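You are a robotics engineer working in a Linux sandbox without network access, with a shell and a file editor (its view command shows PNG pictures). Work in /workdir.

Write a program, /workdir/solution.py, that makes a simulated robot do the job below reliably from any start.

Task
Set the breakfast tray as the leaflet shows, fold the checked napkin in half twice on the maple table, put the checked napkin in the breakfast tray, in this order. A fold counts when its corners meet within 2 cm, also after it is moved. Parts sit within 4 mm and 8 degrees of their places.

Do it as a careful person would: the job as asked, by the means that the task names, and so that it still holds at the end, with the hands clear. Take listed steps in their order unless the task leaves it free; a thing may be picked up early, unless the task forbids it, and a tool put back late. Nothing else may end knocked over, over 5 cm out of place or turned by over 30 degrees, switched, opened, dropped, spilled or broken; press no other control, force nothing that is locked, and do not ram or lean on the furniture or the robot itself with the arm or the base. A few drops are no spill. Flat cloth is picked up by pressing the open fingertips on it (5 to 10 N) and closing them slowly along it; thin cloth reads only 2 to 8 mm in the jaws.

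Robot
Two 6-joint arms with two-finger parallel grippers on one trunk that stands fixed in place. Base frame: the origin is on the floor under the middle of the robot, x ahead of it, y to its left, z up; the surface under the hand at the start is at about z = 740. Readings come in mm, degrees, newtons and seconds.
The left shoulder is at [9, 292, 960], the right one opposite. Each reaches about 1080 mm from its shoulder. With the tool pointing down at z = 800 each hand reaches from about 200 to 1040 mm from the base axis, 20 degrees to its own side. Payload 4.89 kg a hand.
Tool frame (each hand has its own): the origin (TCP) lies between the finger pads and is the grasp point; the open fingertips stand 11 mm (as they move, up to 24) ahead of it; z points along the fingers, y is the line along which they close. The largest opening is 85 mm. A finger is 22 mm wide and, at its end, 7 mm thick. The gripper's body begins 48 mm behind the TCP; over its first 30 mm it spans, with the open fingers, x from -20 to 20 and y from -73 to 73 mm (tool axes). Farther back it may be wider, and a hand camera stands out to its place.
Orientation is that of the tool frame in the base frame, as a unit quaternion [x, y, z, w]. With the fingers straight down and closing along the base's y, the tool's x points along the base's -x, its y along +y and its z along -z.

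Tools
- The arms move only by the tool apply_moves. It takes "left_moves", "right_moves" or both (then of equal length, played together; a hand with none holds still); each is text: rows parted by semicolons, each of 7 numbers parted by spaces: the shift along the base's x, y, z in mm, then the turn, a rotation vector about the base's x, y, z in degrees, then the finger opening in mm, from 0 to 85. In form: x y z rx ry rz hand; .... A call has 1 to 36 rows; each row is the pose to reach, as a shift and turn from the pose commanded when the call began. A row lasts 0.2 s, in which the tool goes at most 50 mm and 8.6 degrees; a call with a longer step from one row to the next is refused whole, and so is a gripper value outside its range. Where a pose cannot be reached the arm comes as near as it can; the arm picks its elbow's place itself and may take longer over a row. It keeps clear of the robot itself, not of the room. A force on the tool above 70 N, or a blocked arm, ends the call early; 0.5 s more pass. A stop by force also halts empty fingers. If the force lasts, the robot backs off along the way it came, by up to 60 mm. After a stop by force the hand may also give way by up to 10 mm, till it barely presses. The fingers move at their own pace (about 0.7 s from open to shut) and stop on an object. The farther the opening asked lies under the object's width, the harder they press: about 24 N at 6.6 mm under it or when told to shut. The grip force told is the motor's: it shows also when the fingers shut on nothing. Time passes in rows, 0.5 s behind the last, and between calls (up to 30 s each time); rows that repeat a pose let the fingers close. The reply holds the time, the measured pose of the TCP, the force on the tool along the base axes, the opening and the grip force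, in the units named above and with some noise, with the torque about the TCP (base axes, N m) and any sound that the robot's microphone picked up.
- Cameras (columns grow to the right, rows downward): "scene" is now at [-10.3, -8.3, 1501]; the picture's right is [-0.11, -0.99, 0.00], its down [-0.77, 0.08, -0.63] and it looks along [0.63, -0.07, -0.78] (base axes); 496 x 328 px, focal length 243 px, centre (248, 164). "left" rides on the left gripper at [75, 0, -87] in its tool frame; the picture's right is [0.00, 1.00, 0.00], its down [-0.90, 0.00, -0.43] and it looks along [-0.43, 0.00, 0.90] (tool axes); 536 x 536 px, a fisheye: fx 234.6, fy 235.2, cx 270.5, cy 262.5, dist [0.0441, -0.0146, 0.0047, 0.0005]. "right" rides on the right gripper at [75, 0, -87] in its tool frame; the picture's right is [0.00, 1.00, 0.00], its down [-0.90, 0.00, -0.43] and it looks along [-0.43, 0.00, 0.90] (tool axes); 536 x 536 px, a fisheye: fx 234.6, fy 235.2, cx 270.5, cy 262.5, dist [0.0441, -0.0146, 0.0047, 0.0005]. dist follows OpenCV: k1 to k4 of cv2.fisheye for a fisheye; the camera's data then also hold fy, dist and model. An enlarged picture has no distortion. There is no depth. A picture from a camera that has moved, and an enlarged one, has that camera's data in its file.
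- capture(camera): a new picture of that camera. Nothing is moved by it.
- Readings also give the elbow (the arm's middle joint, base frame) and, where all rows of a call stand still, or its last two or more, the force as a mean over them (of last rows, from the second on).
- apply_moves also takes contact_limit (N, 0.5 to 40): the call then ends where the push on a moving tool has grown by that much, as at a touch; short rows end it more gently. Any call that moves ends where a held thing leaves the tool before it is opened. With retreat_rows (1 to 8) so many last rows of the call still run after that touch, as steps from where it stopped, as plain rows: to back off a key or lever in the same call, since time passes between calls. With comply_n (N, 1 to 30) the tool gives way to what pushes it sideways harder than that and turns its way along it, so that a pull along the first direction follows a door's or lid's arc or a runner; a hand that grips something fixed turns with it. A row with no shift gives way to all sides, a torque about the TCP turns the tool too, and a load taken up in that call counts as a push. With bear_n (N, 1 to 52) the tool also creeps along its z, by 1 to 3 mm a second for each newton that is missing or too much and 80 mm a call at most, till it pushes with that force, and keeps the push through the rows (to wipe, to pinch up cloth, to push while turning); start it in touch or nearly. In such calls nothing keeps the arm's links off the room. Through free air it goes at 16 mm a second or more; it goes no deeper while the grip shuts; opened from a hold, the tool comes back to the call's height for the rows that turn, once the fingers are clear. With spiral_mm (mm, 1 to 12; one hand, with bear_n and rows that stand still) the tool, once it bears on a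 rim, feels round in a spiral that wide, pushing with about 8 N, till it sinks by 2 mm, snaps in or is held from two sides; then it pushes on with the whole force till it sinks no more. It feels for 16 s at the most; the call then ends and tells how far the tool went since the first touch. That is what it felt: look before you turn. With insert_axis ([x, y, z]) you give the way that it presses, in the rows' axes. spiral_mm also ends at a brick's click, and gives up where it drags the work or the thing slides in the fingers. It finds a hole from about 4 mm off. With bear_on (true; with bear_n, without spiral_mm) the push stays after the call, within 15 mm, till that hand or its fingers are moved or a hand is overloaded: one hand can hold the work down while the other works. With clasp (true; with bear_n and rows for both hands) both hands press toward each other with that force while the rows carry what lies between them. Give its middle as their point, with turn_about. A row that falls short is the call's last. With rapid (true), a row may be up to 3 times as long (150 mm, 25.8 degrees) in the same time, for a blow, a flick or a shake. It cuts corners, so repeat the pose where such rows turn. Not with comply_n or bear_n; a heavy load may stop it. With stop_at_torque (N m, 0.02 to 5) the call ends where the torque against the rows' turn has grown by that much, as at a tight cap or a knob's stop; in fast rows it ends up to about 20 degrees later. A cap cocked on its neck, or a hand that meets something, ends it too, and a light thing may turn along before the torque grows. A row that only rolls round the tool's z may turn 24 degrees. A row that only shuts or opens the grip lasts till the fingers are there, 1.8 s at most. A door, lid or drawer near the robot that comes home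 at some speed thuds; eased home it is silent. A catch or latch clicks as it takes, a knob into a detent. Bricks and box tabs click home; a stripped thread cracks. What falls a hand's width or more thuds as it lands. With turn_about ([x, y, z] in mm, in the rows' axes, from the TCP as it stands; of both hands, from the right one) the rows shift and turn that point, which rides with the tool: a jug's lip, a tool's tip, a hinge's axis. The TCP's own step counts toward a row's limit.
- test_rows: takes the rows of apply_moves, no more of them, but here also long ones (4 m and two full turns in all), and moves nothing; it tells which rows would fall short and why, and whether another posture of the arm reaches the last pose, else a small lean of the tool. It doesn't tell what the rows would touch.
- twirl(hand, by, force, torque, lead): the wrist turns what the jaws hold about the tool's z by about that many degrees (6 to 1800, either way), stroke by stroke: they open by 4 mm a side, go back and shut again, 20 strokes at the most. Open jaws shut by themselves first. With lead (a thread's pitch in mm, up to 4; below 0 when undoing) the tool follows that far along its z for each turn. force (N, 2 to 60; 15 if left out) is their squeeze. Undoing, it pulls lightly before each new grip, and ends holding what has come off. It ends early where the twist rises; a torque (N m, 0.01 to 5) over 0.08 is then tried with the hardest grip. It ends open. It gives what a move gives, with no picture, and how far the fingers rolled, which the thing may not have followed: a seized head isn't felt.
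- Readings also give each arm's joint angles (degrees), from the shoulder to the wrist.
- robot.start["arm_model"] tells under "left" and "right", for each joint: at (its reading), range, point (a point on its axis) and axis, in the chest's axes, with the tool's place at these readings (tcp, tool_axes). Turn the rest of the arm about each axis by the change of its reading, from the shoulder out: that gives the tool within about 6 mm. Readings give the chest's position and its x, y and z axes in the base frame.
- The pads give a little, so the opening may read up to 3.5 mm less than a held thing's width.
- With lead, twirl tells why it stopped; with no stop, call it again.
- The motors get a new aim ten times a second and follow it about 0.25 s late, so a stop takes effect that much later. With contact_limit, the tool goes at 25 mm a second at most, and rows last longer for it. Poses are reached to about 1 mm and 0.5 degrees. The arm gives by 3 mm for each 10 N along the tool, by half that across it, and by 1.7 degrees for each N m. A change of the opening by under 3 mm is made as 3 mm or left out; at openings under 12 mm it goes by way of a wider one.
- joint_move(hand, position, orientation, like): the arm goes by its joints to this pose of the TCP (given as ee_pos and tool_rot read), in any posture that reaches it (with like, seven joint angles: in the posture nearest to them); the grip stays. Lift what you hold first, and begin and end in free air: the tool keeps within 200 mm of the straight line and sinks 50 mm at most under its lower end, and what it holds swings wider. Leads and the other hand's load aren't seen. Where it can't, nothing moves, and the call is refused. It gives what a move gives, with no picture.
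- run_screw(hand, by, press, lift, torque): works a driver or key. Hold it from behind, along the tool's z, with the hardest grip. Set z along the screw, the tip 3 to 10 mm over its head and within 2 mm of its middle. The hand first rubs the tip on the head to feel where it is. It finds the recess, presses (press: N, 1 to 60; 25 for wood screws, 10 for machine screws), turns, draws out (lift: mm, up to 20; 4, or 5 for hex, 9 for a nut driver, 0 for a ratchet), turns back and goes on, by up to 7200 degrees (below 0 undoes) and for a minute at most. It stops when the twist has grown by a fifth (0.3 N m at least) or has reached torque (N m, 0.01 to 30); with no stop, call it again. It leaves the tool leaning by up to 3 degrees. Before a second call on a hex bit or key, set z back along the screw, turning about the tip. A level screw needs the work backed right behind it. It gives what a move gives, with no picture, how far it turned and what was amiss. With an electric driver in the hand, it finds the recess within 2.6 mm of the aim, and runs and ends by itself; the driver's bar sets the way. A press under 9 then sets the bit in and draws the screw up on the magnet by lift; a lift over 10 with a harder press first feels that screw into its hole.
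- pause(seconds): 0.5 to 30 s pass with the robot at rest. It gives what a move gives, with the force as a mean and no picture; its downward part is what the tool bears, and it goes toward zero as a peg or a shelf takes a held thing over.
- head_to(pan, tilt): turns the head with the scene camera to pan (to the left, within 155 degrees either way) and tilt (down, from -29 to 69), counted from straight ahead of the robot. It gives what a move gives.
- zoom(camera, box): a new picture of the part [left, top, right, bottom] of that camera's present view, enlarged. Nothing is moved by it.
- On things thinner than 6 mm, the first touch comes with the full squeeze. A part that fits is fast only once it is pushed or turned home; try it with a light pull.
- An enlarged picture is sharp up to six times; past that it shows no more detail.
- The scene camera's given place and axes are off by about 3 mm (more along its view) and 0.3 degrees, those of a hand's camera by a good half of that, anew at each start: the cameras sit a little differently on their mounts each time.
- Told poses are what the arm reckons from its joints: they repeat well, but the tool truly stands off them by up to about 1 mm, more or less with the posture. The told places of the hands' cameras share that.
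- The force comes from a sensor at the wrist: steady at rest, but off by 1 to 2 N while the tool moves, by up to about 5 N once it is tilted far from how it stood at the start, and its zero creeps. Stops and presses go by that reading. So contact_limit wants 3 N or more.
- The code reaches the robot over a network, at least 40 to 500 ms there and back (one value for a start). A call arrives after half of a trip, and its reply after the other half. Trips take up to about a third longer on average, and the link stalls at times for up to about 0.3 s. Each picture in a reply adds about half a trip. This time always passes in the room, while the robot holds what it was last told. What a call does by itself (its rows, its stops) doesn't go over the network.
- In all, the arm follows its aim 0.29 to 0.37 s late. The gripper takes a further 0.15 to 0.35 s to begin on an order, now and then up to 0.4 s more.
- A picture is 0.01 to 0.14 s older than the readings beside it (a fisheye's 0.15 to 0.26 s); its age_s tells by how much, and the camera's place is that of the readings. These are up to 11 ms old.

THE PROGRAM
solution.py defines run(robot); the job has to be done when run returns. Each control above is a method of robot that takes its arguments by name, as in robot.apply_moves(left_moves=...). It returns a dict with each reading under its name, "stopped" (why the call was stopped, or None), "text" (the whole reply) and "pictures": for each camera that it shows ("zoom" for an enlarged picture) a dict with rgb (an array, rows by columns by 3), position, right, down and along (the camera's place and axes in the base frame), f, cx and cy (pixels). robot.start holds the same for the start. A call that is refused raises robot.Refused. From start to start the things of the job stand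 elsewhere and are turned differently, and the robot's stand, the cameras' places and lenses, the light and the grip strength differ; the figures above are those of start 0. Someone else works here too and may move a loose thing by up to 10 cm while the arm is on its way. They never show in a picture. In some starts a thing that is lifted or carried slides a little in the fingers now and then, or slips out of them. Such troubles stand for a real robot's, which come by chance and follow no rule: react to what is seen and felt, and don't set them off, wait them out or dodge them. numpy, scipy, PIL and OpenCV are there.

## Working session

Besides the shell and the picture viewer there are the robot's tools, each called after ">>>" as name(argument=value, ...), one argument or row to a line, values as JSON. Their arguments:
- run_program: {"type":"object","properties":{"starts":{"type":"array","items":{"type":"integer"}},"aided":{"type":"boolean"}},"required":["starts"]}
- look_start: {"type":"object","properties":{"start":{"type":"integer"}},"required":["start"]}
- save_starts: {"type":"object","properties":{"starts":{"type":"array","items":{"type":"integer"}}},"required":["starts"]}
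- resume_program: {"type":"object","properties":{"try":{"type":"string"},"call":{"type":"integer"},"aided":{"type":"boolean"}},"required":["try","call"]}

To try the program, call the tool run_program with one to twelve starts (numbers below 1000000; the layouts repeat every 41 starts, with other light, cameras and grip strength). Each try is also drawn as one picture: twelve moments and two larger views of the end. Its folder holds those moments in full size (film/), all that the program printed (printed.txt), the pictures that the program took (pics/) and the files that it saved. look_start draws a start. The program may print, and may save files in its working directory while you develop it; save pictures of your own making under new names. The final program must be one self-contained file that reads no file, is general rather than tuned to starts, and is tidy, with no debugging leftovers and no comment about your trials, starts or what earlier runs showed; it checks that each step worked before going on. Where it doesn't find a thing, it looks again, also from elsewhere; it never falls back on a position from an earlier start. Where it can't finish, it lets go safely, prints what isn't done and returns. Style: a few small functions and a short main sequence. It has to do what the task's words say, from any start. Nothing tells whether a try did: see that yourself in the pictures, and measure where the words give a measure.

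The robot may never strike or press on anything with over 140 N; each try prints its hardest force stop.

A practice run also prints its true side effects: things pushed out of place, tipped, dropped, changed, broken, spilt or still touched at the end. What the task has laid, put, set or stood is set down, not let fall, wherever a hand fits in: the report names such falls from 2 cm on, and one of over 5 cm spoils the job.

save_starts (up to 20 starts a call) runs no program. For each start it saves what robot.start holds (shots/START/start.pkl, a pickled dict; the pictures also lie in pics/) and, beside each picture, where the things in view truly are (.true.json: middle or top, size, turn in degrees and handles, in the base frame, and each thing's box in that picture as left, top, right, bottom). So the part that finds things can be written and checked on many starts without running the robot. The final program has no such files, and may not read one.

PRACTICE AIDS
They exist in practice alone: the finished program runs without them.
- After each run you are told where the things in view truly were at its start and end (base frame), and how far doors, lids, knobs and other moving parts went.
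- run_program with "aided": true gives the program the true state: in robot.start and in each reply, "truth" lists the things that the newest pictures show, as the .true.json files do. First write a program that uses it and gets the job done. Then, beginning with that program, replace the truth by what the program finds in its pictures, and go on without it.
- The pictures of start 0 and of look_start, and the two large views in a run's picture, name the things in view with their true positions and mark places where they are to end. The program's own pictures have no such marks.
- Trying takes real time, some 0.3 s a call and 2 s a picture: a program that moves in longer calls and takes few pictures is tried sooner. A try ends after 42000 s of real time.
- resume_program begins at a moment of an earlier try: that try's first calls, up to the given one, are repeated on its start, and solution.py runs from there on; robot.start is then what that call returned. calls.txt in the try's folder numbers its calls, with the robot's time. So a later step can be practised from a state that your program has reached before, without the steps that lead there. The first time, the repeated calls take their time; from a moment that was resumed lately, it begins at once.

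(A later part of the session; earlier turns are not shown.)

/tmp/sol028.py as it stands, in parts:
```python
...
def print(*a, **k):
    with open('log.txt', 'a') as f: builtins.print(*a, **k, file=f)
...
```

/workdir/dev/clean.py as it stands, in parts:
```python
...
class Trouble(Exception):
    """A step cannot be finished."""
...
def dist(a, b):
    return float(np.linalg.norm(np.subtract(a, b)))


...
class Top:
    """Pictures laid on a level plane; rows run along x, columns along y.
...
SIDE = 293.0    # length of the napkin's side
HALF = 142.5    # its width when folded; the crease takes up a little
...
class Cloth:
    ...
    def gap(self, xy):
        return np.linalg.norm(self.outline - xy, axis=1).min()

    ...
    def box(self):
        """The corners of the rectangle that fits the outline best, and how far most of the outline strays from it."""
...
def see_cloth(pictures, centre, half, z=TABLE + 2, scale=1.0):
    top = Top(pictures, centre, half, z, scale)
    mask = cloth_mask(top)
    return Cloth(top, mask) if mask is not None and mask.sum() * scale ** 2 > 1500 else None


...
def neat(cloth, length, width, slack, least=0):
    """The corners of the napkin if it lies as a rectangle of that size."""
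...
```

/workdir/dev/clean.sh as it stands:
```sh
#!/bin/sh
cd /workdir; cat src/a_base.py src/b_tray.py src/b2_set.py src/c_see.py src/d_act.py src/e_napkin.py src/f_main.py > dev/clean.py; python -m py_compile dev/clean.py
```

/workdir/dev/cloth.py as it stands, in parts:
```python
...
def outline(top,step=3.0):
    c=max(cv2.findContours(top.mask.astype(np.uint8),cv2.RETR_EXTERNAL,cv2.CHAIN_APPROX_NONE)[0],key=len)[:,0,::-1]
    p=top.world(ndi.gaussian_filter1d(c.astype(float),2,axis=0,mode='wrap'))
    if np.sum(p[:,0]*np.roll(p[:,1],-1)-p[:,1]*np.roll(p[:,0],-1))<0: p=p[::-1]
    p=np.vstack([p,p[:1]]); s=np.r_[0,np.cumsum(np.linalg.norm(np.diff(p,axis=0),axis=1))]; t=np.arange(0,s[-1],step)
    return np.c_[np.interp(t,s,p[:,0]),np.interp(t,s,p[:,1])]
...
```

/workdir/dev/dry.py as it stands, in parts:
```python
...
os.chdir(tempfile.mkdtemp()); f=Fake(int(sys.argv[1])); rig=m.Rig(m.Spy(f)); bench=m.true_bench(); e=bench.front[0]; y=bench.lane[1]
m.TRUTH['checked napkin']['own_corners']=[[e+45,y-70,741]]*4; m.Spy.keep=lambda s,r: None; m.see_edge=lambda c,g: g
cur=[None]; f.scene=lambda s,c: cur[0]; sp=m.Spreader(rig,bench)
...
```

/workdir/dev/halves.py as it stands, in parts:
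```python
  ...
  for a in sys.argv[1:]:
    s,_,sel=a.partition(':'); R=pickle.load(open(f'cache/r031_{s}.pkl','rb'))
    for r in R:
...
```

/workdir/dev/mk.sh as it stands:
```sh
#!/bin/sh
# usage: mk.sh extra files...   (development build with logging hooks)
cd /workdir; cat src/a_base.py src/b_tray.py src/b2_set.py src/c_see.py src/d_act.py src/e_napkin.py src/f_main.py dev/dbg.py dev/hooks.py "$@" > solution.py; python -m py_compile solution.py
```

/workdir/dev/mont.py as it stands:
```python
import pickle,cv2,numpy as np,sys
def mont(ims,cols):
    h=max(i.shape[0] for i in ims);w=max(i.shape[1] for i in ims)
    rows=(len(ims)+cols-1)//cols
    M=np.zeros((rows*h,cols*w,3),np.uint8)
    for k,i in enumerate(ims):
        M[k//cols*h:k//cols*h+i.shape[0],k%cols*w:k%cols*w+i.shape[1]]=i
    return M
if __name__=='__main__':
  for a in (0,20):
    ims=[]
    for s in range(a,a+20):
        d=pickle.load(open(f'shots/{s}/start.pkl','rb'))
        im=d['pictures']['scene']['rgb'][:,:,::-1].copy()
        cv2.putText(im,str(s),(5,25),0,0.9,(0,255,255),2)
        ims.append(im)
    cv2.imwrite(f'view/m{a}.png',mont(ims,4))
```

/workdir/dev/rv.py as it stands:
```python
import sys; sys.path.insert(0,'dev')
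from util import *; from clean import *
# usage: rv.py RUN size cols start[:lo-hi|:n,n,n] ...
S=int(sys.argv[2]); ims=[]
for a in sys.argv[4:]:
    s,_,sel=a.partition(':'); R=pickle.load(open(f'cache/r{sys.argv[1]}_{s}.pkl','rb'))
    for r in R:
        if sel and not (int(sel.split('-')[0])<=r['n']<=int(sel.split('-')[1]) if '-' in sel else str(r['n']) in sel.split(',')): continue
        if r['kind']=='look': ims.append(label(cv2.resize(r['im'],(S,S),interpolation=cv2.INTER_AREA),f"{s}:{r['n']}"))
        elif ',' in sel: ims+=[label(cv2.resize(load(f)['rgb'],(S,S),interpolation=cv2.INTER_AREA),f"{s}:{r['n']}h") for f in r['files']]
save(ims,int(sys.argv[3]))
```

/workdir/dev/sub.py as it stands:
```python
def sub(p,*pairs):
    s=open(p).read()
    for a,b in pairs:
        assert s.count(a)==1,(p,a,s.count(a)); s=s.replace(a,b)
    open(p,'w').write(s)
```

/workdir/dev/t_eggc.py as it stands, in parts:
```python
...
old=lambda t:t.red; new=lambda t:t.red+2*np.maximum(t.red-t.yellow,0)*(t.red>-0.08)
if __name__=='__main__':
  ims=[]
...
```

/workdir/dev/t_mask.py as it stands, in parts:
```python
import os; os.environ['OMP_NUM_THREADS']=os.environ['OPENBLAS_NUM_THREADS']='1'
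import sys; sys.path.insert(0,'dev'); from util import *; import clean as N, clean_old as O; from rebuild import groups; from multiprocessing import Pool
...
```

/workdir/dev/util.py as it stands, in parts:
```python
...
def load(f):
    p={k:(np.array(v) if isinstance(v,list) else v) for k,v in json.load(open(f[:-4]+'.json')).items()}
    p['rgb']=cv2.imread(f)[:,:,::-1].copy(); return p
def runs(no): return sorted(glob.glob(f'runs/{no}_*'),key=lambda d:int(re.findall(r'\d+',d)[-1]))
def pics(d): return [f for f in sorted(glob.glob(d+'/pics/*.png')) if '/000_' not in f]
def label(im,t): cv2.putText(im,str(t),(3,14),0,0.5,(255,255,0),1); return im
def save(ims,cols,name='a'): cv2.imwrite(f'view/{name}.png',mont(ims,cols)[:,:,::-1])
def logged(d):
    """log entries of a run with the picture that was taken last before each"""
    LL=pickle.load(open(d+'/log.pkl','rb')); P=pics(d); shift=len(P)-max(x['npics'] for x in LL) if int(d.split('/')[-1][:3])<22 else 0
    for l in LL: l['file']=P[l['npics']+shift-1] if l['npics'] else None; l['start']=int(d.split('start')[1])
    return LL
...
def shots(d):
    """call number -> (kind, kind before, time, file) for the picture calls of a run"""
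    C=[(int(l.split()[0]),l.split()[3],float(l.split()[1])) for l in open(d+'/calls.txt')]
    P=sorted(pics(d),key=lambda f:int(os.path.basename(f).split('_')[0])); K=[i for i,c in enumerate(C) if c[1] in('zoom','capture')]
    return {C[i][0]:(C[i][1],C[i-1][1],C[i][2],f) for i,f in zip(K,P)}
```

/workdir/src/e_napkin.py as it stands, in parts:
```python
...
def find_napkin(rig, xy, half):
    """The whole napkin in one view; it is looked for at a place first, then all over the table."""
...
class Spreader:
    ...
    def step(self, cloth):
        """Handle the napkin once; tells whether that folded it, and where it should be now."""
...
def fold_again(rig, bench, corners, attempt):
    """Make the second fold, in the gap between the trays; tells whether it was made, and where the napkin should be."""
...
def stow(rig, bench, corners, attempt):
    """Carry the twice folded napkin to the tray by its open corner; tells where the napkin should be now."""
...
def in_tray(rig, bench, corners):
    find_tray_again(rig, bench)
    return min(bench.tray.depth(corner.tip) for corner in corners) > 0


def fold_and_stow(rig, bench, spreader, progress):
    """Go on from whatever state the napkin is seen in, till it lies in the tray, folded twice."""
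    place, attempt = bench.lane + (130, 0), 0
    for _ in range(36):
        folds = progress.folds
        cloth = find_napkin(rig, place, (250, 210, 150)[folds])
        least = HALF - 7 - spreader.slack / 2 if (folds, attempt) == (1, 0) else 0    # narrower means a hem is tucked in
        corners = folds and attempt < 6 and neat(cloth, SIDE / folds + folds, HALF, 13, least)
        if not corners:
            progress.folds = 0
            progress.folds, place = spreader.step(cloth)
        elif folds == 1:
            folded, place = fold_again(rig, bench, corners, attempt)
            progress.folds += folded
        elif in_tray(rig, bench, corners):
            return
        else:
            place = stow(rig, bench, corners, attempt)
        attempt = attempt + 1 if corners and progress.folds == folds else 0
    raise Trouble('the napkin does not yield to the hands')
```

```bash
cd /workdir && cat > dev/t_final.py <<'EOF'
import os; os.environ['OMP_NUM_THREADS']=os.environ['OPENBLAS_NUM_THREADS']='1'
import sys; sys.path.insert(0,'dev')
from util import *; from clean import *
from multiprocessing import Pool
from itertools import combinations
def job(d):
    out=[]
    if not os.path.exists(d+'/log.pkl'): return out
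    P=pics(d)
    for l in logged(d):
        if l['tag']!='check' or not l['file']: continue
        C=np.array(l['N']['own_corners']); g=max(dist(a,b) for a,b in combinations(C,2))
        if g>60: continue
        k=P.index(l['file']); q=l['pose']['right']; half=round((q[2]-740)/1.9); pp=[load(f) for f in P[k-3:k+1]]
        c=see_cloth(pp,q[:2]-(50,0),half)
        if c: out.append(dict(d=d,t=l['t'],gap=g,C=C,cloth=c,files=P[k-3:k+1],half=half))
    return out
if __name__=='__main__':
    with Pool(2) as p: R=sum(p.map(job,runs('027')+runs('028')+runs('030')),[])
    for s,n,g in ((51,330,24),(41,368,10),(48,330,10),(46,584,10),(74,390,12),(77,377,12),(80,375,10)):
        for r in pickle.load(open(f'cache/r031_{s}.pkl','rb')):
            if r['n']==n: T=shots(r['d']); R.append(dict(d=r['d'],t=n,gap=g,C=None,cloth=r['cloth'],files=[T[n+k][3] for k in range(4)],half=150))
    pickle.dump(R,open('cache/finals.pkl','wb'))
EOF
python dev/t_final.py; python - <<'EOF'
import sys; sys.path.insert(0,'dev')
from util import *; from clean import *
R=pickle.load(open('cache/finals.pkl','rb')); last={}
for r in R: last[r['d']]=r
for r in sorted(last.values(),key=lambda r:r['gap']):
    c=r['cloth']; C,stray=c.box(); sides=sorted(dist(C[k].tip,C[k+1].tip) for k in range(2))
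    print(r['d'][5:],round(r['t']),f"gap {r['gap']:.0f}",np.round(sides),round(stray,1),'area',round((c.mask.sum())**.5,1),'flaws',sorted(round(c.gap(k.tip)) for k in C), 'x',round(c.centre[0]))
EOF
```

```text
030_start30 923 gap 8 [149. 151.] 2.1 area 150.5 flaws [3, 4, 5, 6] x 754
028_start11 808 gap 8 [148. 148.] 1.6 area 148.8 flaws [1, 2, 3, 5] x 862
028_start12 775 gap 9 [148. 150.] 2.0 area 150.2 flaws [3, 3, 3, 4] x 711
030_start24 1038 gap 9 [151. 151.] 2.3 area 151.6 flaws [3, 3, 6, 10] x 641
031_start41 368 gap 10 [150. 151.] 2.0 area 150.9 flaws [2, 4, 7, 8] x 678
031_start48 330 gap 10 [148. 152.] 2.4 area 151.1 flaws [2, 3, 3, 5] x 784
031_start46 584 gap 10 [149. 151.] 1.6 area 150.8 flaws [2, 3, 4, 4] x 632
031_start80 375 gap 10 [150. 152.] 1.4 area 151.7 flaws [2, 4, 4, 5] x 678
027_start25 483 gap 11 [150. 151.] 2.3 area 150.3 flaws [1, 4, 5, 6] x 551
027_start16 617 gap 12 [149. 150.] 1.5 area 150.5 flaws [1, 2, 2, 7] x 690
028_start9 715 gap 12 [149. 151.] 2.5 area 150.7 flaws [1, 3, 5, 5] x 675
031_start74 390 gap 12 [149. 154.] 2.5 area 152.3 flaws [2, 5, 6, 6] x 661
031_start77 377 gap 12 [149. 151.] 3.5 area 150.3 flaws [1, 3, 5, 8] x 793
027_start13 702 gap 12 [151. 151.] 1.9 area 151.7 flaws [1, 4, 5, 6] x 660
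027_start10 765 gap 13 [146. 150.] 2.4 area 149.1 flaws [0, 3, 4, 5] x 387
027_start29 686 gap 13 [ 80. 109.] 19.2 area 97.5 flaws [0, 1, 2, 2] x 896
030_start31 780 gap 13 [152. 153.] 5.2 area 151.8 flaws [3, 5, 5, 14] x 676
028_start3 1093 gap 14 [148. 148.] 3.2 area 148.6 flaws [3, 4, 7, 11] x 812
028_start18 941 gap 14 [151. 151.] 1.6 area 152.0 flaws [1, 3, 3, 4] x 653
030_start28 774 gap 14 [151. 153.] 1.7 area 152.6 flaws [4, 5, 5, 10] x 788
030_start35 720 gap 16 [145. 148.] 4.6 area 148.2 flaws [2, 4, 7, 7] x 653
027_start1 550 gap 17 [149. 153.] 2.2 area 152.4 flaws [3, 3, 5, 7] x 658
027_start5 696 gap 17 [148. 152.] 3.5 area 150.5 flaws [1, 4, 5, 12] x 622
030_start21 471 gap 18 [147. 151.] 5.7 area 149.8 flaws [3, 3, 6, 9] x 633
030_start34 603 gap 18 [148. 152.] 5.7 area 148.9 flaws [0, 4, 13, 13] x 845
027_start0 676 gap 19 [148. 149.] 2.2 area 149.9 flaws [1, 3, 4, 4] x 387
030_start27 589 gap 19 [151. 152.] 2.3 area 151.7 flaws [3, 3, 6, 8] x 669
030_start19 1225 gap 22 [150. 159.] 3.6 area 153.8 flaws [5, 7, 7, 11] x 669
030_start26 1016 gap 23 [153. 161.] 4.4 area 156.7 flaws [3, 6, 6, 17] x 637
027_start22 654 gap 23 [151. 152.] 4.6 area 151.8 flaws [2, 5, 7, 13] x 668
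028_start15 674 gap 24 [153. 153.] 2.3 area 153.0 flaws [2, 5, 7, 13] x 740
031_start51 330 gap 24 [149. 156.] 2.9 area 153.1 flaws [2, 3, 10, 12] x 647
027_start7 558 gap 25 [151. 157.] 3.9 area 154.0 flaws [5, 5, 6, 15] x 785
028_start8 866 gap 28 [154. 155.] 3.2 area 154.8 flaws [2, 5, 6, 13] x 723
028_start2 1150 gap 31 [148. 153.] 3.8 area 150.9 flaws [2, 4, 4, 11] x 864
028_start14 530 gap 37 [143. 162.] 8.7 area 151.9 flaws [2, 5, 13, 15] x 501
```

```bash
cd /workdir; cat > /tmp/t.py <<'EOF'
import sys; sys.path.insert(0,'dev')
from util import *; from clean import *
R=pickle.load(open('cache/finals.pkl','rb')); last={}
for r in R: last[r['d']]=r
X=[];Y=[];ims=[]
for r in sorted(last.values(),key=lambda r:r['gap']):
    c=r['cloth']; C,stray=c.box(); sides=sorted(dist(C[k].tip,C[k+1].tip) for k in range(2))
    if c.centre[0]<600 or sides[0]<120: continue
    fl=[c.gap(k.tip) for k in C]
    if r['C'] is None: o=int(np.argmin([k.tip@(1,1) for k in C]))
    else: o=int(np.argmin([dist(k.tip,r['C'].mean(0)[:2]) for k in C]))
    hull=cv2.contourArea(cv2.convexHull(c.outline.astype(np.float32))); per=len(c.outline)*3
    box=cv2.minAreaRect(c.outline.astype(np.float32))[1]
    X.append([sides[1],c.mask.sum()**.5,max(fl),fl[o],stray,hull**.5,max(box),np.sqrt(box[0]*box[1]),per/4]); Y.append(r['gap'])
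    print(r['d'][5:],f"gap {r['gap']:.0f}",np.round(X[-1],1))
    if r['gap']>15.5:
        top=Top([load(f) for f in r['files']],c.centre,105,745,0.75); im=np.ascontiguousarray(top.rgb.clip(0,255).astype(np.uint8))
        if r['C'] is not None:
            for q in r['C']: cv2.circle(im,tuple(((q[:2]-top.origin)/.75).astype(int)[::-1].tolist()),2,(255,0,0),-1)
        ims.append(label(np.ascontiguousarray(im[::-1,::-1]),f"{r['d'][5:]} {r['gap']:.0f}"))
save(ims,5)
X=np.array(X);Y=np.array(Y); names='long area flawmax flawopen stray hull boxmax boxarea per'.split()
from itertools import combinations
res=[]
for n in (1,2):
  for k in combinations(range(X.shape[1]),n):
    A=np.c_[X[:,k],np.ones(len(Y))]; H=A@np.linalg.pinv(A); e=(Y-H@Y)/(1-np.diag(H)); res.append((round(np.sqrt((e**2).mean()),2),[names[i] for i in k],(np.linalg.pinv(A)@Y).round(2)))
for r in sorted(res,key=lambda r:r[0])[:8]: print(r)
EOF
python /tmp/t.py
```

```text
030_start30 gap 8 [151.2 150.5   6.5   5.4   2.1 150.5 152.8 152.6 146.2]
028_start11 gap 8 [147.9 148.8   4.5   4.5   1.6 148.7 151.  150.4 145.5]
028_start12 gap 9 [150.2 150.2   3.6   3.3   2.  150.5 153.5 152.6 147. ]
030_start24 gap 9 [151.3 151.6  10.5   5.9   2.3 152.1 154.8 154.6 147. ]
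031_start41 gap 10 [150.5 150.9   7.9   7.9   2.  150.7 153.  152.8 145.5]
031_start48 gap 10 [151.5 151.1   5.2   2.    2.4 151.1 154.  153.4 147. ]
031_start46 gap 10 [151.  150.8   4.3   4.3   1.6 151.3 153.3 153.2 147.8]
031_start80 gap 10 [152.1 151.7   5.    5.    1.4 151.4 154.2 153.4 147.8]
027_start16 gap 12 [149.9 150.5   6.9   6.9   1.5 150.7 154.6 152.8 147.8]
028_start9 gap 12 [150.5 150.7   5.3   4.7   2.5 151.2 153.3 153.2 147. ]
031_start74 gap 12 [153.6 152.3   6.4   6.4   2.5 152.1 156.1 154.5 147. ]
031_start77 gap 12 [151.1 150.3   8.4   8.4   3.5 149.9 154.7 154.3 146.2]
027_start13 gap 12 [151.  151.7   5.7   5.7   1.9 151.7 154.2 153.9 147.8]
030_start31 gap 13 [152.9 151.8  13.7   5.4   5.2 152.  156.6 155.7 147. ]
028_start3 gap 14 [148.2 148.6  11.3   6.6   3.2 148.6 153.1 152.1 144. ]
028_start18 gap 14 [151.1 152.    3.6   3.    1.6 152.3 156.5 154.9 149.2]
030_start28 gap 14 [153.1 152.6   9.9   9.9   1.7 152.9 156.2 154.9 147. ]
030_start35 gap 16 [148.3 148.2   7.    6.6   4.6 148.5 155.5 154.5 144. ]
027_start1 gap 17 [153.1 152.4   7.4   7.4   2.2 152.5 156.3 155.  147.8]
027_start5 gap 17 [151.7 150.5  11.6   3.7   3.5 150.5 155.6 155.5 146.2]
030_start21 gap 18 [150.9 149.8   8.6   2.8   5.7 150.3 158.2 157.5 147. ]
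030_start34 gap 18 [152.3 148.9  13.2  13.2   5.7 149.3 156.3 153.8 144. ]
030_start27 gap 19 [152.1 151.7   7.7   6.    2.3 151.8 154.4 154.  147. ]
030_start19 gap 22 [158.8 153.8  10.9   4.7   3.6 153.9 164.  158.6 147.8]
030_start26 gap 23 [160.6 156.7  16.9   6.5   4.4 157.6 166.5 163.1 153. ]
027_start22 gap 23 [151.7 151.8  13.2   7.    4.6 152.  158.2 157.6 147. ]
028_start15 gap 24 [153.2 153.   12.8   7.1   2.3 153.3 156.  155.8 148.5]
031_start51 gap 24 [156.5 153.1  12.3  12.3   2.9 153.3 160.5 156.3 147.8]
027_start7 gap 25 [156.6 154.   15.2   5.    3.9 154.3 163.9 159.1 149.2]
028_start8 gap 28 [154.7 154.8  12.9  12.9   3.2 155.2 158.5 158.1 150. ]
028_start2 gap 31 [153.  150.9  11.4  11.4   3.8 152.8 157.8 155.9 149.2]
(np.float64(3.96), ['flawopen', 'boxarea'], array([   0.91,    1.69, -251.75]))
(np.float64(4.04), ['flawopen', 'boxmax'], array([   0.86,    1.16, -171.65]))
(np.float64(4.37), ['flawmax', 'boxmax'], array([   0.72,    0.77, -110.28]))
(np.float64(4.47), ['flawmax', 'boxarea'], array([   0.68,    1.12, -163.66]))
(np.float64(4.51), ['flawmax', 'hull'], array([   0.97,    0.96, -138.72]))
(np.float64(4.57), ['long', 'flawmax'], array([  0.57,   0.97, -79.54]))
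(np.float64(4.59), ['flawmax'], array([1.24, 4.78]))
(np.float64(4.62), ['area', 'flawmax'], array([   0.72,    1.06, -102.16]))
```

View /workdir/view/a.png

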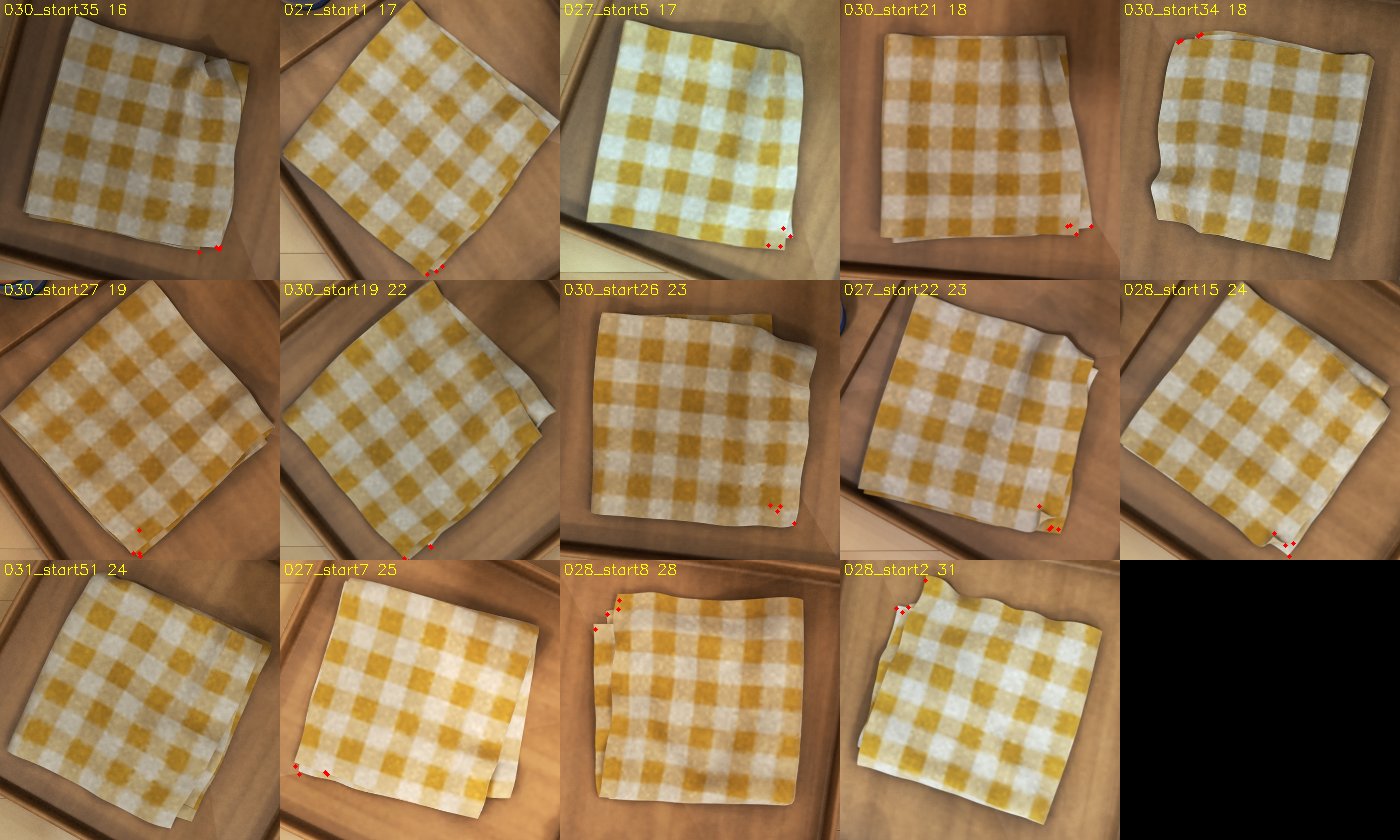

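```bash
cd /workdir && python - <<'EOF'
import sys; sys.path.insert(0,'dev')
from sub import sub
s=open('src/e_napkin.py').read()
old=s[s.index('def fold_and_stow'):]
new='''def stagger(cloth, corners):
    """About how far apart the corners of the twice folded napkin lie: shifted layers lengthen and notch its outline."""
    longest = max(dist(corners[k].tip, corners[k + 1].tip) for k in range(2))
    return longest - HALF + max(cloth.gap(corner.tip) for corner in corners)


def fold_and_stow(rig, bench, spreader, progress):
    """Go on from whatever state the napkin is seen in, till it lies in the tray, folded twice."""
    place, attempt = bench.lane + (130, 0), 0
    for _ in range(50):
        folds = progress.folds
        cloth = find_napkin(rig, place, (250, 210, 150)[folds])
        least = HALF - 7 - spreader.slack / 2 if (folds, attempt) == (1, 0) else 0    # narrower means a hem is tucked in
        corners = folds and attempt < 6 and neat(cloth, SIDE / folds + folds, HALF, 13, least)
        stowed = folds == 2 and corners and in_tray(rig, bench, corners)
        if stowed and stagger(cloth, corners) < 20 + spreader.slack:
            return
        if stowed or not corners:
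            progress.folds = 0
            progress.folds, place = spreader.step(cloth)
        elif folds == 1:
            folded, place = fold_again(rig, bench, corners, attempt)
            progress.folds += folded
        else:
            place = stow(rig, bench, corners, attempt)
        attempt = attempt + 1 if corners and progress.folds == folds else 0
    raise Trouble('the napkin does not yield to the hands')
'''
sub('src/e_napkin.py',(old,new))
EOF
sh dev/clean.sh; python dev/rebuild.py 031 61 70 78 51 | cut -c1-900; python - <<'EOF'
import sys; sys.path.insert(0,'dev')
from util import *; from clean import *
for s in (61,70,78,46):
  for r in pickle.load(open(f'cache/r031_{s}.pkl','rb')):
    if r['kind']=='look' and r['n']>150 and r['cloth']:
        c=r['cloth']; C,stray=c.box(); sides=sorted(dist(C[k].tip,C[k+1].tip) for k in range(2))
        if r['half']<240 or stray<13: print(s,r['n'],r['half'],np.round(sides),round(stray),round(stagger(c,C)) if sides[1]<180 else '',end=' | ')
  print()
EOF
```

```text
61 11:l150 32:l250 340:l250 357:l250 372:l250 393:l250 410:l250 424:h2 432:l210 449:l250 463:l250 483:l250 501:l250 516:l250 521:l250 538:l250 559:l250 564:l250 581:l250 601:l250 614:h2 622:l210 632:l190 637:l200 659:l220 673:l220 690:l250 704:l250 725:l250 730:l250 750:l250 763:h2 771:l210 781:l190 791:l210 808:h2 818:l150 837:l140 854:l150
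70 11:l150 26:l250 195:l250 212:l250 229:l250 246:l250 266:l250 279:h2 287:l210 297:l190 307:l210 326:h2 336:l150 355:l130 378:l60 394:l250 409:l250 414:l250 434:l250 447:h2 455:l210 472:l250 486:h2 491:h2 499:l250 512:h2 520:l210 530:l190 540:l210 558:h2 568:l150 587:l140 610:l50 626:l250 641:l250 646:l250 663:l250 680:l250 697:l250 715:l250 730:l250 747:l250 768:l250 773:l250 790:l250 804:h2 812:l210 822:l190 832:l210 851:h2 861:l150 880:l140 903:l60 918:l250 933:l250 938:l250 953:l250 958:l250 975:l250 992:l250 1009:l250
78 11:l150 32:l250 201:l250 218:l250 236:l250 253:l250 267:h2 272:h2 280:l250 299:l250 318:l250 337:l250 354:l250 368:h1 372:h1 379:l250 393:h2 401:l210 406:l250 423:l250 437:h2 445:l210 455:l190 465:l210 484:h1 488:h1 492:h1 501:l150 518:l250 533:l250 538:l250 555:l250 569:l250 583:l250 600:l250 621:l250 626:l250 643:l250 657:h2 662:h2 670:l250 690:l250 707:l250 727:l250 741:h2 746:h2 754:l250 773:l250 793:l250 810:l250 830:l250 850:l250 867:l250 881:h2 886:h2 894:l250 907:h2 915:l210 925:l190 935:l210 953:h2 958:h2 963:h2 973:l150
51 11:l150 32:l250 187:l250 204:l250 224:l250 237:h2 245:l210 255:l190 265:l210 283:h2 293:l150 312:l140 330:l150
61 432 210 [149. 298.] 15  | 61 521 250 [138. 275.] 13  | 61 601 250 [191. 294.] 3  | 61 622 210 [145. 297.] 4  | 61 632 190 [146. 300.] 3  | 61 637 200 [145. 299.] 6  | 61 659 220 [147. 295.] 2  | 61 673 220 [140. 297.] 5  | 61 690 250 [166. 228.] 11  | 61 725 250 [164. 259.] 13  | 61 730 250 [163. 253.] 12  | 61 750 250 [189. 292.] 4  | 61 771 210 [149. 297.] 3  | 61 781 190 [147. 300.] 2  | 61 791 210 [145. 300.] 3  | 61 818 150 [149. 151.] 1 12 | 61 837 140 [150. 152.] 2 15 | 61 854 150 [153. 156.] 3 31 | 
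70 266 250 [176. 291.] 5  | 70 287 210 [136. 294.] 3  | 70 297 190 [139. 295.] 2  | 70 307 210 [139. 297.] 2  | 70 336 150 [145. 147.] 2 8 | 70 355 130 [147. 147.] 2 9 | 70 378 60 [ 15. 105.] 5 -32 | 70 455 210 [134. 292.] 4  | 70 499 250 [182. 279.] 13  | 70 520 210 [135. 293.] 2  | 70 530 190 [137. 296.] 2  | 70 540 210 [137. 297.] 2  | 70 568 150 [141. 150.] 2 15 | 70 587 140 [143. 150.] 2 15 | 70 626 250 [141. 169.] 11 49 | 70 680 250 [115. 267.] 9  | 70 697 250 [124. 250.] 7  | 70 812 210 [136. 289.] 5  | 70 822 190 [137. 293.] 5  | 70 832 210 [139. 295.] 5  | 70 861 150 [146. 149.] 4 14 | 70 880 140 [145. 150.] 4 14 | 70 975 250 [122. 231.] 10  | 70 992 250 [102. 248.] 13  | 
78 280 250 [174. 290.] 6  | 78 299 250 [162. 293.] 3  | 78 318 250 [185. 295.] 7  | 78 337 250 [180. 296.] 6  | 78 379 250 [193. 291.] 4  | 78 401 210 [150. 302.] 16  | 78 423 250 [206. 276.] 13  | 78 445 210 [140. 294.] 3  | 78 455 190 [140. 295.] 4  | 78 465 210 [138. 295.] 3  | 78 501 150 [164. 166.] 18 61 | 78 555 250 [188. 269.] 13  | 78 670 250 [190. 291.] 8  | 78 727 250 [187. 288.] 8  | 78 754 250 [172. 291.] 4  | 78 773 250 [172. 290.] 5  | 78 830 250 [176. 289.] 4  | 78 867 250 [185. 264.] 9  | 78 894 250 [188. 291.] 6  | 78 915 210 [142. 294.] 3  | 78 925 190 [143. 296.] 4  | 78 935 210 [143. 297.] 3  | 78 973 150 [149. 174.] 27 48 | 
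46 252 250 [190. 289.] 3  | 46 273 210 [134. 293.] 2  | 46 382 250 [177. 287.] 5  | 46 401 250 [177. 293.] 8  | 46 427 250 [178. 297.] 10  | 46 453 250 [175. 292.] 8  | 46 470 250 [220. 262.] 12  | 46 497 210 [146. 295.] 2  | 46 507 190 [146. 295.] 2  | 46 517 210 [146. 295.] 2  | 46 546 150 [146. 147.] 1 7 | 46 565 130 [147. 148.] 1 9 | 46 584 150 [149. 151.] 2 13 | 
```

```bash
cd /workdir && python dev/rv.py 031 370 4 61:818-854 61:622-673 78:973-973; sed -n 632,690p runs/031_start61/calls.txt | awk '{printf "%s:%s:%s ",$1,$2,substr($4,1,5)}'
```

```text
632:938.6:zoom 633:938.7:zoom 634:938.8:zoom 635:938.9:zoom 636:940.4:apply 637:940.4:zoom 638:940.5:zoom 639:940.6:zoom 640:940.7:zoom 641:941.1:test_ 642:945.9:apply 643:947.2:apply 644:948.5:apply 645:952.0:apply 646:953.0:apply 647:955.8:apply 648:957.1:apply 649:958.2:apply 650:959.5:apply 651:962.5:apply 652:963.5:apply 653:966.4:apply 654:967.6:apply 655:968.7:apply 656:970.1:apply 657:971.6:apply 658:974.3:apply 659:974.4:zoom 660:974.5:zoom 661:974.6:zoom 662:974.7:zoom 663:975.2:test_ 664:978.8:apply 665:980.0:apply 666:981.5:apply 667:984.3:apply 668:985.7:apply 669:987.0:apply 670:988.9:apply 671:990.1:apply 672:992.1:apply 673:992.1:zoom 674:992.2:zoom 675:992.3:zoom 676:992.4:zoom 677:993.0:test_ 678:996.0:apply 679:997.3:apply 680:998.7:apply 681:1002.2:apply 682:1003.7:apply 683:1009.6:apply 684:1013.6:apply 685:1016.3:apply 686:1017.5:apply 687:1020.4:apply 688:1021.7:apply 689:1024.5:apply 690:1024.6:zoom 
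```

View /workdir/view/a.png

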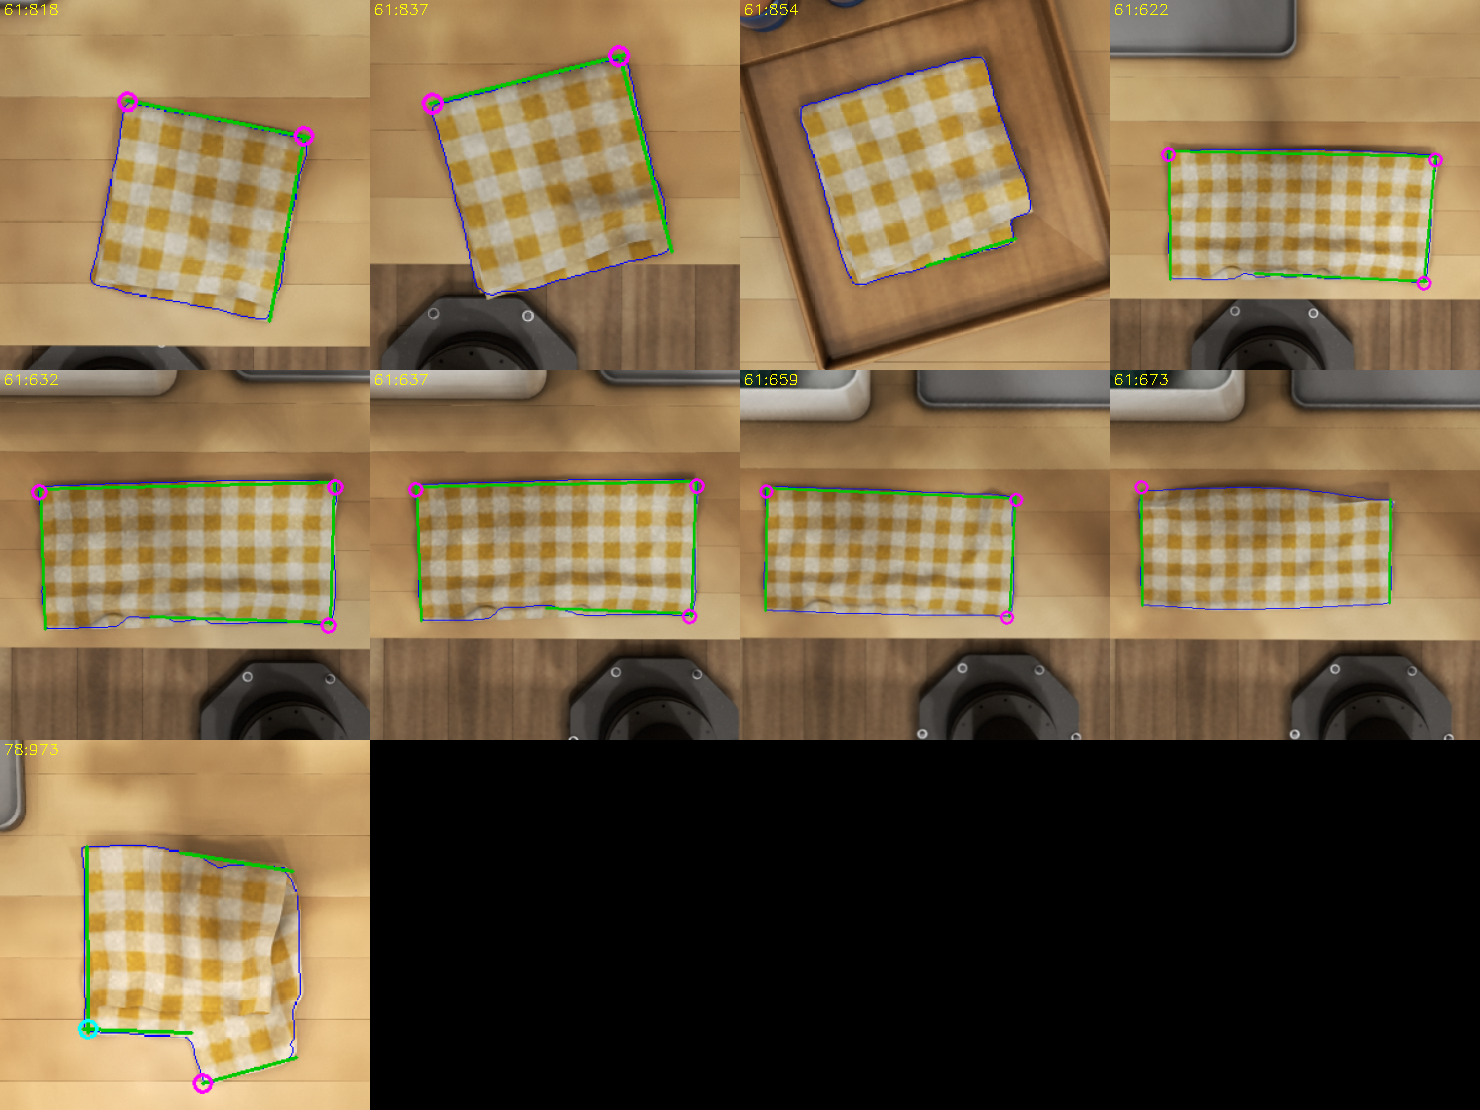

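```bash
cd /workdir && sh dev/mk.sh dev/traylog.py dev/clothlog.py && python dev/dry.py 0 2>&1 | cut -c1-200 | head -30; sh dev/clean.sh && cp dev/clean.py solution.py && python -m pyflakes solution.py 2>&1 | head; awk 'length>130' solution.py | wc -l; diff old/solution_031.py solution.py
```

```text
side
(True, array([452., -45.])) ['swing']
corner
(False, array([504.65071205, 105.        ])) ['swing', 'swing', 'swing', 'swing', 'lay']
corner
(False, array([505.29959803, 105.        ])) ['swing', 'swing', 'swing', 'swing', 'lay']
corner
(False, array([ 508.54769422, -105.        ])) ['swing', 'swing', 'swing', 'swing', 'lay']
trail
(False, array([452., -45.])) ['miss', 'miss', 'miss', 'trail']
fold2 (True, array([ 500., -115.]))
stow [ 694.56504607 -473.84153332]

look v0 call 5 t 2 real 1 open 0.2 top 66 [0, 0, 0, 0, 0, 0] a 0.99 box [291, 291] stray 0 [[0,0,1],[0,0,1],[0,0,1],[0,0,1]] pinch [np.float64(4.0), np.float64(4.0)] hold 263 p389 flaws [4, 3] turn -0
half v2 call 16 t 18 real 2 open 0.2 top 66 [0, 0, 0, 0, 0, 0] w [np.float64(4.0), np.float64(4.0)] seen [[5.0, 146.0], [3.0, -146.0]] true [[5,-70,1],[5,-70,1],[5,-70,1],[5,-70,1]]
 held t 21 w [np.float64(4.0), np.float64(4.0)] [0, 0, 0, 0, 0, 0] [[-27,-201,1],[-27,-201,1],[-27,-201,1],[-27,-201,1]] tip z 27 lean [-0.  0.] un [np.float64(4.0), np.float64(4.0)]
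look v3 call 27 t 31 real 3 open 0.2 top 66 [0, 0, 0, 0, 0, 0] a 0.54 box [232, 198] stray 0 [[0,0,1],[0,0,1],[0,0,1],[0,0,1]] pinch [np.float64(4.0), np.float64(4.0)] un [np.float64(4.0), np.float64(
look v4 call 44 t 60 real 4 open 0.2 top 66 [0, 0, 0, 0, 0, 0] a 0.54 box [198, 232] stray 0 [[0,0,1],[0,0,1],[0,0,1],[0,0,1]] pinch [np.float64(4.0), np.float64(4.0)] un [np.float64(4.0), np.float64(
look v5 call 61 t 91 real 6 open 0.2 top 66 [0, 0, 0, 0, 0, 0] a 0.54 box [232, 198] stray 0 [[0,0,1],[0,0,1],[0,0,1],[0,0,1]] pinch [np.float64(4.0), np.float64(4.0)] un [np.float64(4.0), np.float64(
look v6 call 78 t 120 real 7 open 0.2 top 66 [0, 0, 0, 0, 0, 0] a 0.54 box [232, 198] stray 0 [[0,0,1],[0,0,1],[0,0,1],[0,0,1]] pinch [np.float64(4.0)] un [np.float64(4.0)] trail right
look v7 call 93 t 146 real 8 open 0.2 top 66 [0, 0, 0, 0, 0, 0] a 0.49 box [291, 143] stray 0 [[0,0,1],[0,0,1],[0,0,1],[0,0,1]]
 scooped t 155 w [np.float64(4.0), np.float64(89.0)] [0, 0, 0, 0, 0, 0] [[59,-252,1],[59,-252,1],[59,-252,1],[59,-252,1]] tip z 2 lean [ 0. 55.] pinch [np.float64(4.0)]
half v9 call 109 t 175 real 8 open 0.2 top 66 [0, 0, 0, 0, 0, 0] w [np.float64(4.0), np.float64(4.0)] seen [[-9.0, 71.0], [-10.0, -72.0]] true [[-68,0,1],[-68,0,1],[-68,0,1],[-68,0,1]]
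 held t 178 w [np.float64(4.0), np.float64(4.0)] [0, 0, 0, 0, 0, 0] [[-88,-63,1],[-88,-63,1],[-88,-63,1],[-88,-63,1]] tip z 11 lean [25. 45.] un [np.float64(4.0)]
 slip t 183 w [np.float64(4.0), np.float64(46.0)] [0, 0, 0, 0, 0, 0] [[-88,-63,1],[-88,-63,1],[-88,-63,1],[-88,-63,1]] tip z 11 lean [25. 45.]
 slipped [0, 0, 0, 0, 0, 0] [[-88,-63,1],[-88,-63,1],[-88,-63,1],[-88,-63,1]] out [-1.    0.01]
 scooped t 195 w [np.float64(18.0), np.float64(4.0)] [0, 0, 0, 0, 
python3.13: No module named pyflakes
0
66c66
< def aim(point, back, yaw, tilt, grip=KEEP, lean=0.0):
---
> def aim(point, back, yaw, tilt, lean=0.0, grip=KEEP):
234a235
>     `glare` is how much of `light` makes up for the camera's saturation.
252c253,255
<         r, g, b = np.moveaxis(np.log(level) - 0.18 * np.log(1 - level ** 4), -1, 0)
---
>         lost = -0.18 * np.log(1 - level ** 4)
>         r, g, b = np.moveaxis(np.log(level) + lost, -1, 0)
>         self.glare = lost[..., 0]
421c424
<     return top.world((front - 0.5, np.median(rows.argmax(1)))) + (10, 648)
---
>     return top.world((front - 0.5, np.percentile(rows.argmax(1), 15))) + (10, 648)
479,482c482,487
< def see_blots(pictures, kind):
<     """Places on the table with a kind's colour and size, whichever way up the part is; the clearest first."""
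<     top = Top(pictures, MIDDLE, 700, TABLE + 20, 2.0)
<     return peaks(top, contrast(colour(top, kind), 20 - np.linalg.norm(cells(top, 60), axis=-1), 8), MIDDLE, 700, 0.1)
---
> def see_blots(pictures, kind, centre, radius):
>     """Places with a kind's colour and size, whichever way up the part is; the clearest first."""
>     top = Top(pictures, centre, radius + 50, TABLE + 20, 2.0)
>     if kind is EGG:     # wood is nearly as red, but yellower
>         return peaks(top, blur((top.red - top.yellow > 0.1) & (top.red > -0.08), 7), centre, radius, 0.5)
>     return peaks(top, contrast(colour(top, kind), 20 - np.linalg.norm(cells(top, 60), axis=-1), 8), centre, radius, 0.1)
583a589
> EASY = 750.0                # within this stretch the right hand can tilt any way
627a634,638
> def tilt_for(distance):
>     """How far the right hand has to tilt outward to grip at such a stretch."""
>     return float(np.clip((distance - 875) / 4.6, 0, 33))
> 
> 
632a644,654
> def within(way, reach):
>     return inward(way, max(0.0, stretch(way) - reach))
> 
> 
> def aloft(rig):
>     """Way points that take the right hand straight up and then to where it is free to turn."""
>     way = rig.pose('right')
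>     way[2] = TABLE + 160
>     return [way, within(way, EASY)]
> 
> 
644c666
<             rig.travel(right=inward(aim(hole, LOOK, outward(hole) + turn, 0, 70), max(0.0, stretch(hole) - 860)))
---
>             rig.travel(right=within(aim(hole, LOOK, outward(hole) + turn, 0, grip=70), 860))
669c691
<         places = loose(bench, see_blots(survey(rig), kind) if look > 1 else
---
>         places = loose(bench, see_blots(survey(rig), kind, MIDDLE, 650) if look > 1 else
681c703
< def pick_up(rig, kind, foot, yaw, tilt, shortfall=0):
---
> def pick_up(rig, kind, foot, yaw, tilt, lean=0.0, shortfall=0):
683c705
<     before, around = (aim(foot + kind.waist * UP, kind.ahead + back, yaw, tilt) for back in (42, 0))
---
>     before, around = (aim(foot + kind.waist * UP, kind.ahead + back, yaw, tilt, lean) for back in (42, 0))
742c764
<         rig.travel(right=[pose(z=max(rig.position('right')[2], 885)), aim(centre, 85, outward(centre) + turn, 30, 85)])
---
>         rig.travel(right=[pose(z=max(rig.position('right')[2], 885)), aim(centre, 85, outward(centre) + turn, 30, grip=85)])
758c780
<         return aim(centre + (0, 0, height), finger_length(EGG.width) - depth, yaw, swing[0], grip, swing[1])
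---
>         return aim(centre + (0, 0, height), finger_length(EGG.width) - depth, yaw, *swing, grip)
806c828,829
<     spot, yaw = np.r_[bench.front + (380, -25), TABLE], outward(middle) if axis[2] else bearing(-axis)
---
>     spot, out = np.r_[bench.front + (380, -25), TABLE], outward(middle)
>     yaw = out if axis[2] else bearing(-axis)
810,812c833,836
<         free = outward(middle) - 11     # the heading from which the wrist turns equally far either way
<         ways = [(middle, width, (free + wrap(yaw + turn - free, 360), 0), (turn, 0))
<                 for width, turn in ((kind.width, 0), (kind.height, -90))]
---
>         free = out - 11     # the heading from which the wrist turns equally far either way
>         ways = [(middle, width, (free + wrap(yaw + turn - free, 360), *slant), (turn, *slant))
>                 for width, turn in ((kind.width, 0), (kind.height, -90))
>                 for slant in [tilt_for(stretch(middle)) * heading(out - yaw - turn)]]
815c839,840
<         rig.travel(right=[pose(z=TABLE + 170), aim(point, 130, *first, width + 22)])
---
>         above = aim(point, 130, *first, grip=width + 22)
>         rig.travel(right=[*aloft(rig), within(above, EASY), above])
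818c843
<             rig.insist(right=[pose(z=TABLE + 150), *(aim(spot + z * UP, held.ahead, *last) for z in (130, 55))])
---
>             rig.insist(right=[*aloft(rig), *(aim(spot + z * UP, held.ahead, *last) for z in (130, 55))])
843c868
<         tilt = float(np.clip((max(stretch(guess), stretch(bench.tray.hole(k)) + 10) - 875) / 4.6, 0, 33))
---
>         tilt = tilt_for(max(stretch(guess), stretch(bench.tray.hole(k)) + 10))
845c870
<         rig.travel(right=aim(guess + kind.waist * UP, LOOK, yaw, tilt, kind.width + 24))
---
>         rig.travel(right=aim(guess + kind.waist * UP, LOOK, yaw, tilt, grip=kind.width + 24))
847a873,874
>         if kind is EGG and not feet:
>             feet = [np.r_[xy, guess[2]] for xy in loose(bench, see_blots([picture], kind, guess, 36))]
923,924c950,951
<     curve = np.array([-0.23, 0.36, -0.055])
<     dots = morph(lit & (top.yellow > 0.26) & (top.red - np.polyval(curve, tint) < 0.07), cv2.MORPH_OPEN, 2 / top.scale)
---
>     excess = top.red - np.polyval((-0.23, 0.36, -0.055), tint)
>     dots = morph(lit & (top.yellow > 0.26) & (excess < 0.07), cv2.MORPH_OPEN, 2 / top.scale)
930c957,959
<     curve[1:] += np.polyfit(tint[core], (top.red - np.polyval(curve, tint))[core], 1)
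---
>     knots = np.percentile(top.glare[core], (0, 60, 85, 94, 98, 99.7))
>     terms = np.dstack([tint, *(np.interp(top.glare, knots, hat) for hat in np.eye(len(knots)))])
>     excess -= terms @ np.linalg.lstsq(terms[core], excess[core], rcond=None)[0]
932,933c961
<     features = np.dstack([70 + 900 * (top.red - np.polyval(curve, tint)),
<                           120 + 150 * np.minimum(top.yellow, -0.22), 120 + 25 * np.clip(shade, -3, 0.2)])
---
>     features = np.dstack([70 + 900 * excess, 120 + 150 * np.minimum(top.yellow, -0.22), 120 + 25 * np.clip(shade, -3, 0.2)])
1132c1160
< STACK = 2.6             # four layers, gripped by their faces, read more than this
---
> SINGLE, PAIR, STACK = 0.8, 1.3, 2.6     # one, two and four layers, gripped by their faces, read more than this
1233,1234c1261,1264
<     """Look at a square of the table with the right hand's camera."""
<     rig.travel(left=pose(PARK['left'], HIGH, 0, 0, 0, 85), right=pose(xy + (50, 0), TABLE + 1.9 * half, 0, 0, 0, 85))
---
>     """Look at a square of the table with the right hand's camera; the hand tilts where that is out of upright reach."""
>     over = xy + (50, 0)
>     slant = np.clip((stretch(over) + half - 980) / 4.5, 0, 40) * heading(outward(over))
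>     rig.travel(left=pose(PARK['left'], HIGH, 0, 0, 0, 85), right=pose(over, TABLE + 1.9 * half, 0, *slant, 85))
1240c1270
<     return aim(np.array([*xy, TABLE + height]), TOUCH - TABLE, yaw, tilt, lean=lean)
---
>     return aim(np.array([*xy, TABLE + height]), TOUCH - TABLE, yaw, tilt, lean)
1304c1334
<     return [hand for hand in HANDS if rig.grip[hand] < 1 and rig.width(hand) > 0.8]
---
>     return [hand for hand in HANDS if rig.grip[hand] < 1 and rig.width(hand) > SINGLE]
1672c1702
< def take_end(rig, tip, far, edge):
---
> def take_end(rig, tip, far, edge, attempt):
1678c1708
<     near = take_corner(rig, 'left', tip, edge, 0.8)
---
>     near = take_corner(rig, 'left', tip, edge, PAIR if attempt < 2 else SINGLE)
1691c1721
< def fold_again(rig, bench, corners):
---
> def fold_again(rig, bench, corners, attempt):
1695c1725
<     grips = jutting and take_end(rig, *jutting)
---
>     grips = jutting and take_end(rig, *jutting, attempt)
1730c1760
<     spot = take_corner(rig, 'right', jutting[0], jutting[2], STACK if attempt < 3 else 0.8) if jutting else None
---
>     spot = take_corner(rig, 'right', jutting[0], jutting[2], STACK if attempt < 3 else SINGLE) if jutting else None
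1744a1775,1780
> def stagger(cloth, corners):
>     """About how far apart the corners of the twice folded napkin lie: shifted layers lengthen and notch its outline."""
>     longest = max(dist(corners[k].tip, corners[k + 1].tip) for k in range(2))
>     return longest - HALF + max(cloth.gap(corner.tip) for corner in corners)
> 
> 
1748c1784
<     for _ in range(36):
---
>     for _ in range(50):
1753c1789,1792
<         if not corners:
---
>         stowed = folds == 2 and corners and in_tray(rig, bench, corners)
>         if stowed and stagger(cloth, corners) < 20 + spreader.slack:
>             return
>         if stowed or not corners:
1757c1796
<             folded, place = fold_again(rig, bench, corners)
---
>             folded, place = fold_again(rig, bench, corners, attempt)
1759,1760d1797
<         elif in_tray(rig, bench, corners):
<             return
```

```bash
cd /workdir && cp solution.py old/solution_032.py && cp -r src old/src_032 && python -c "import solution"
```

```text
(no output)
```

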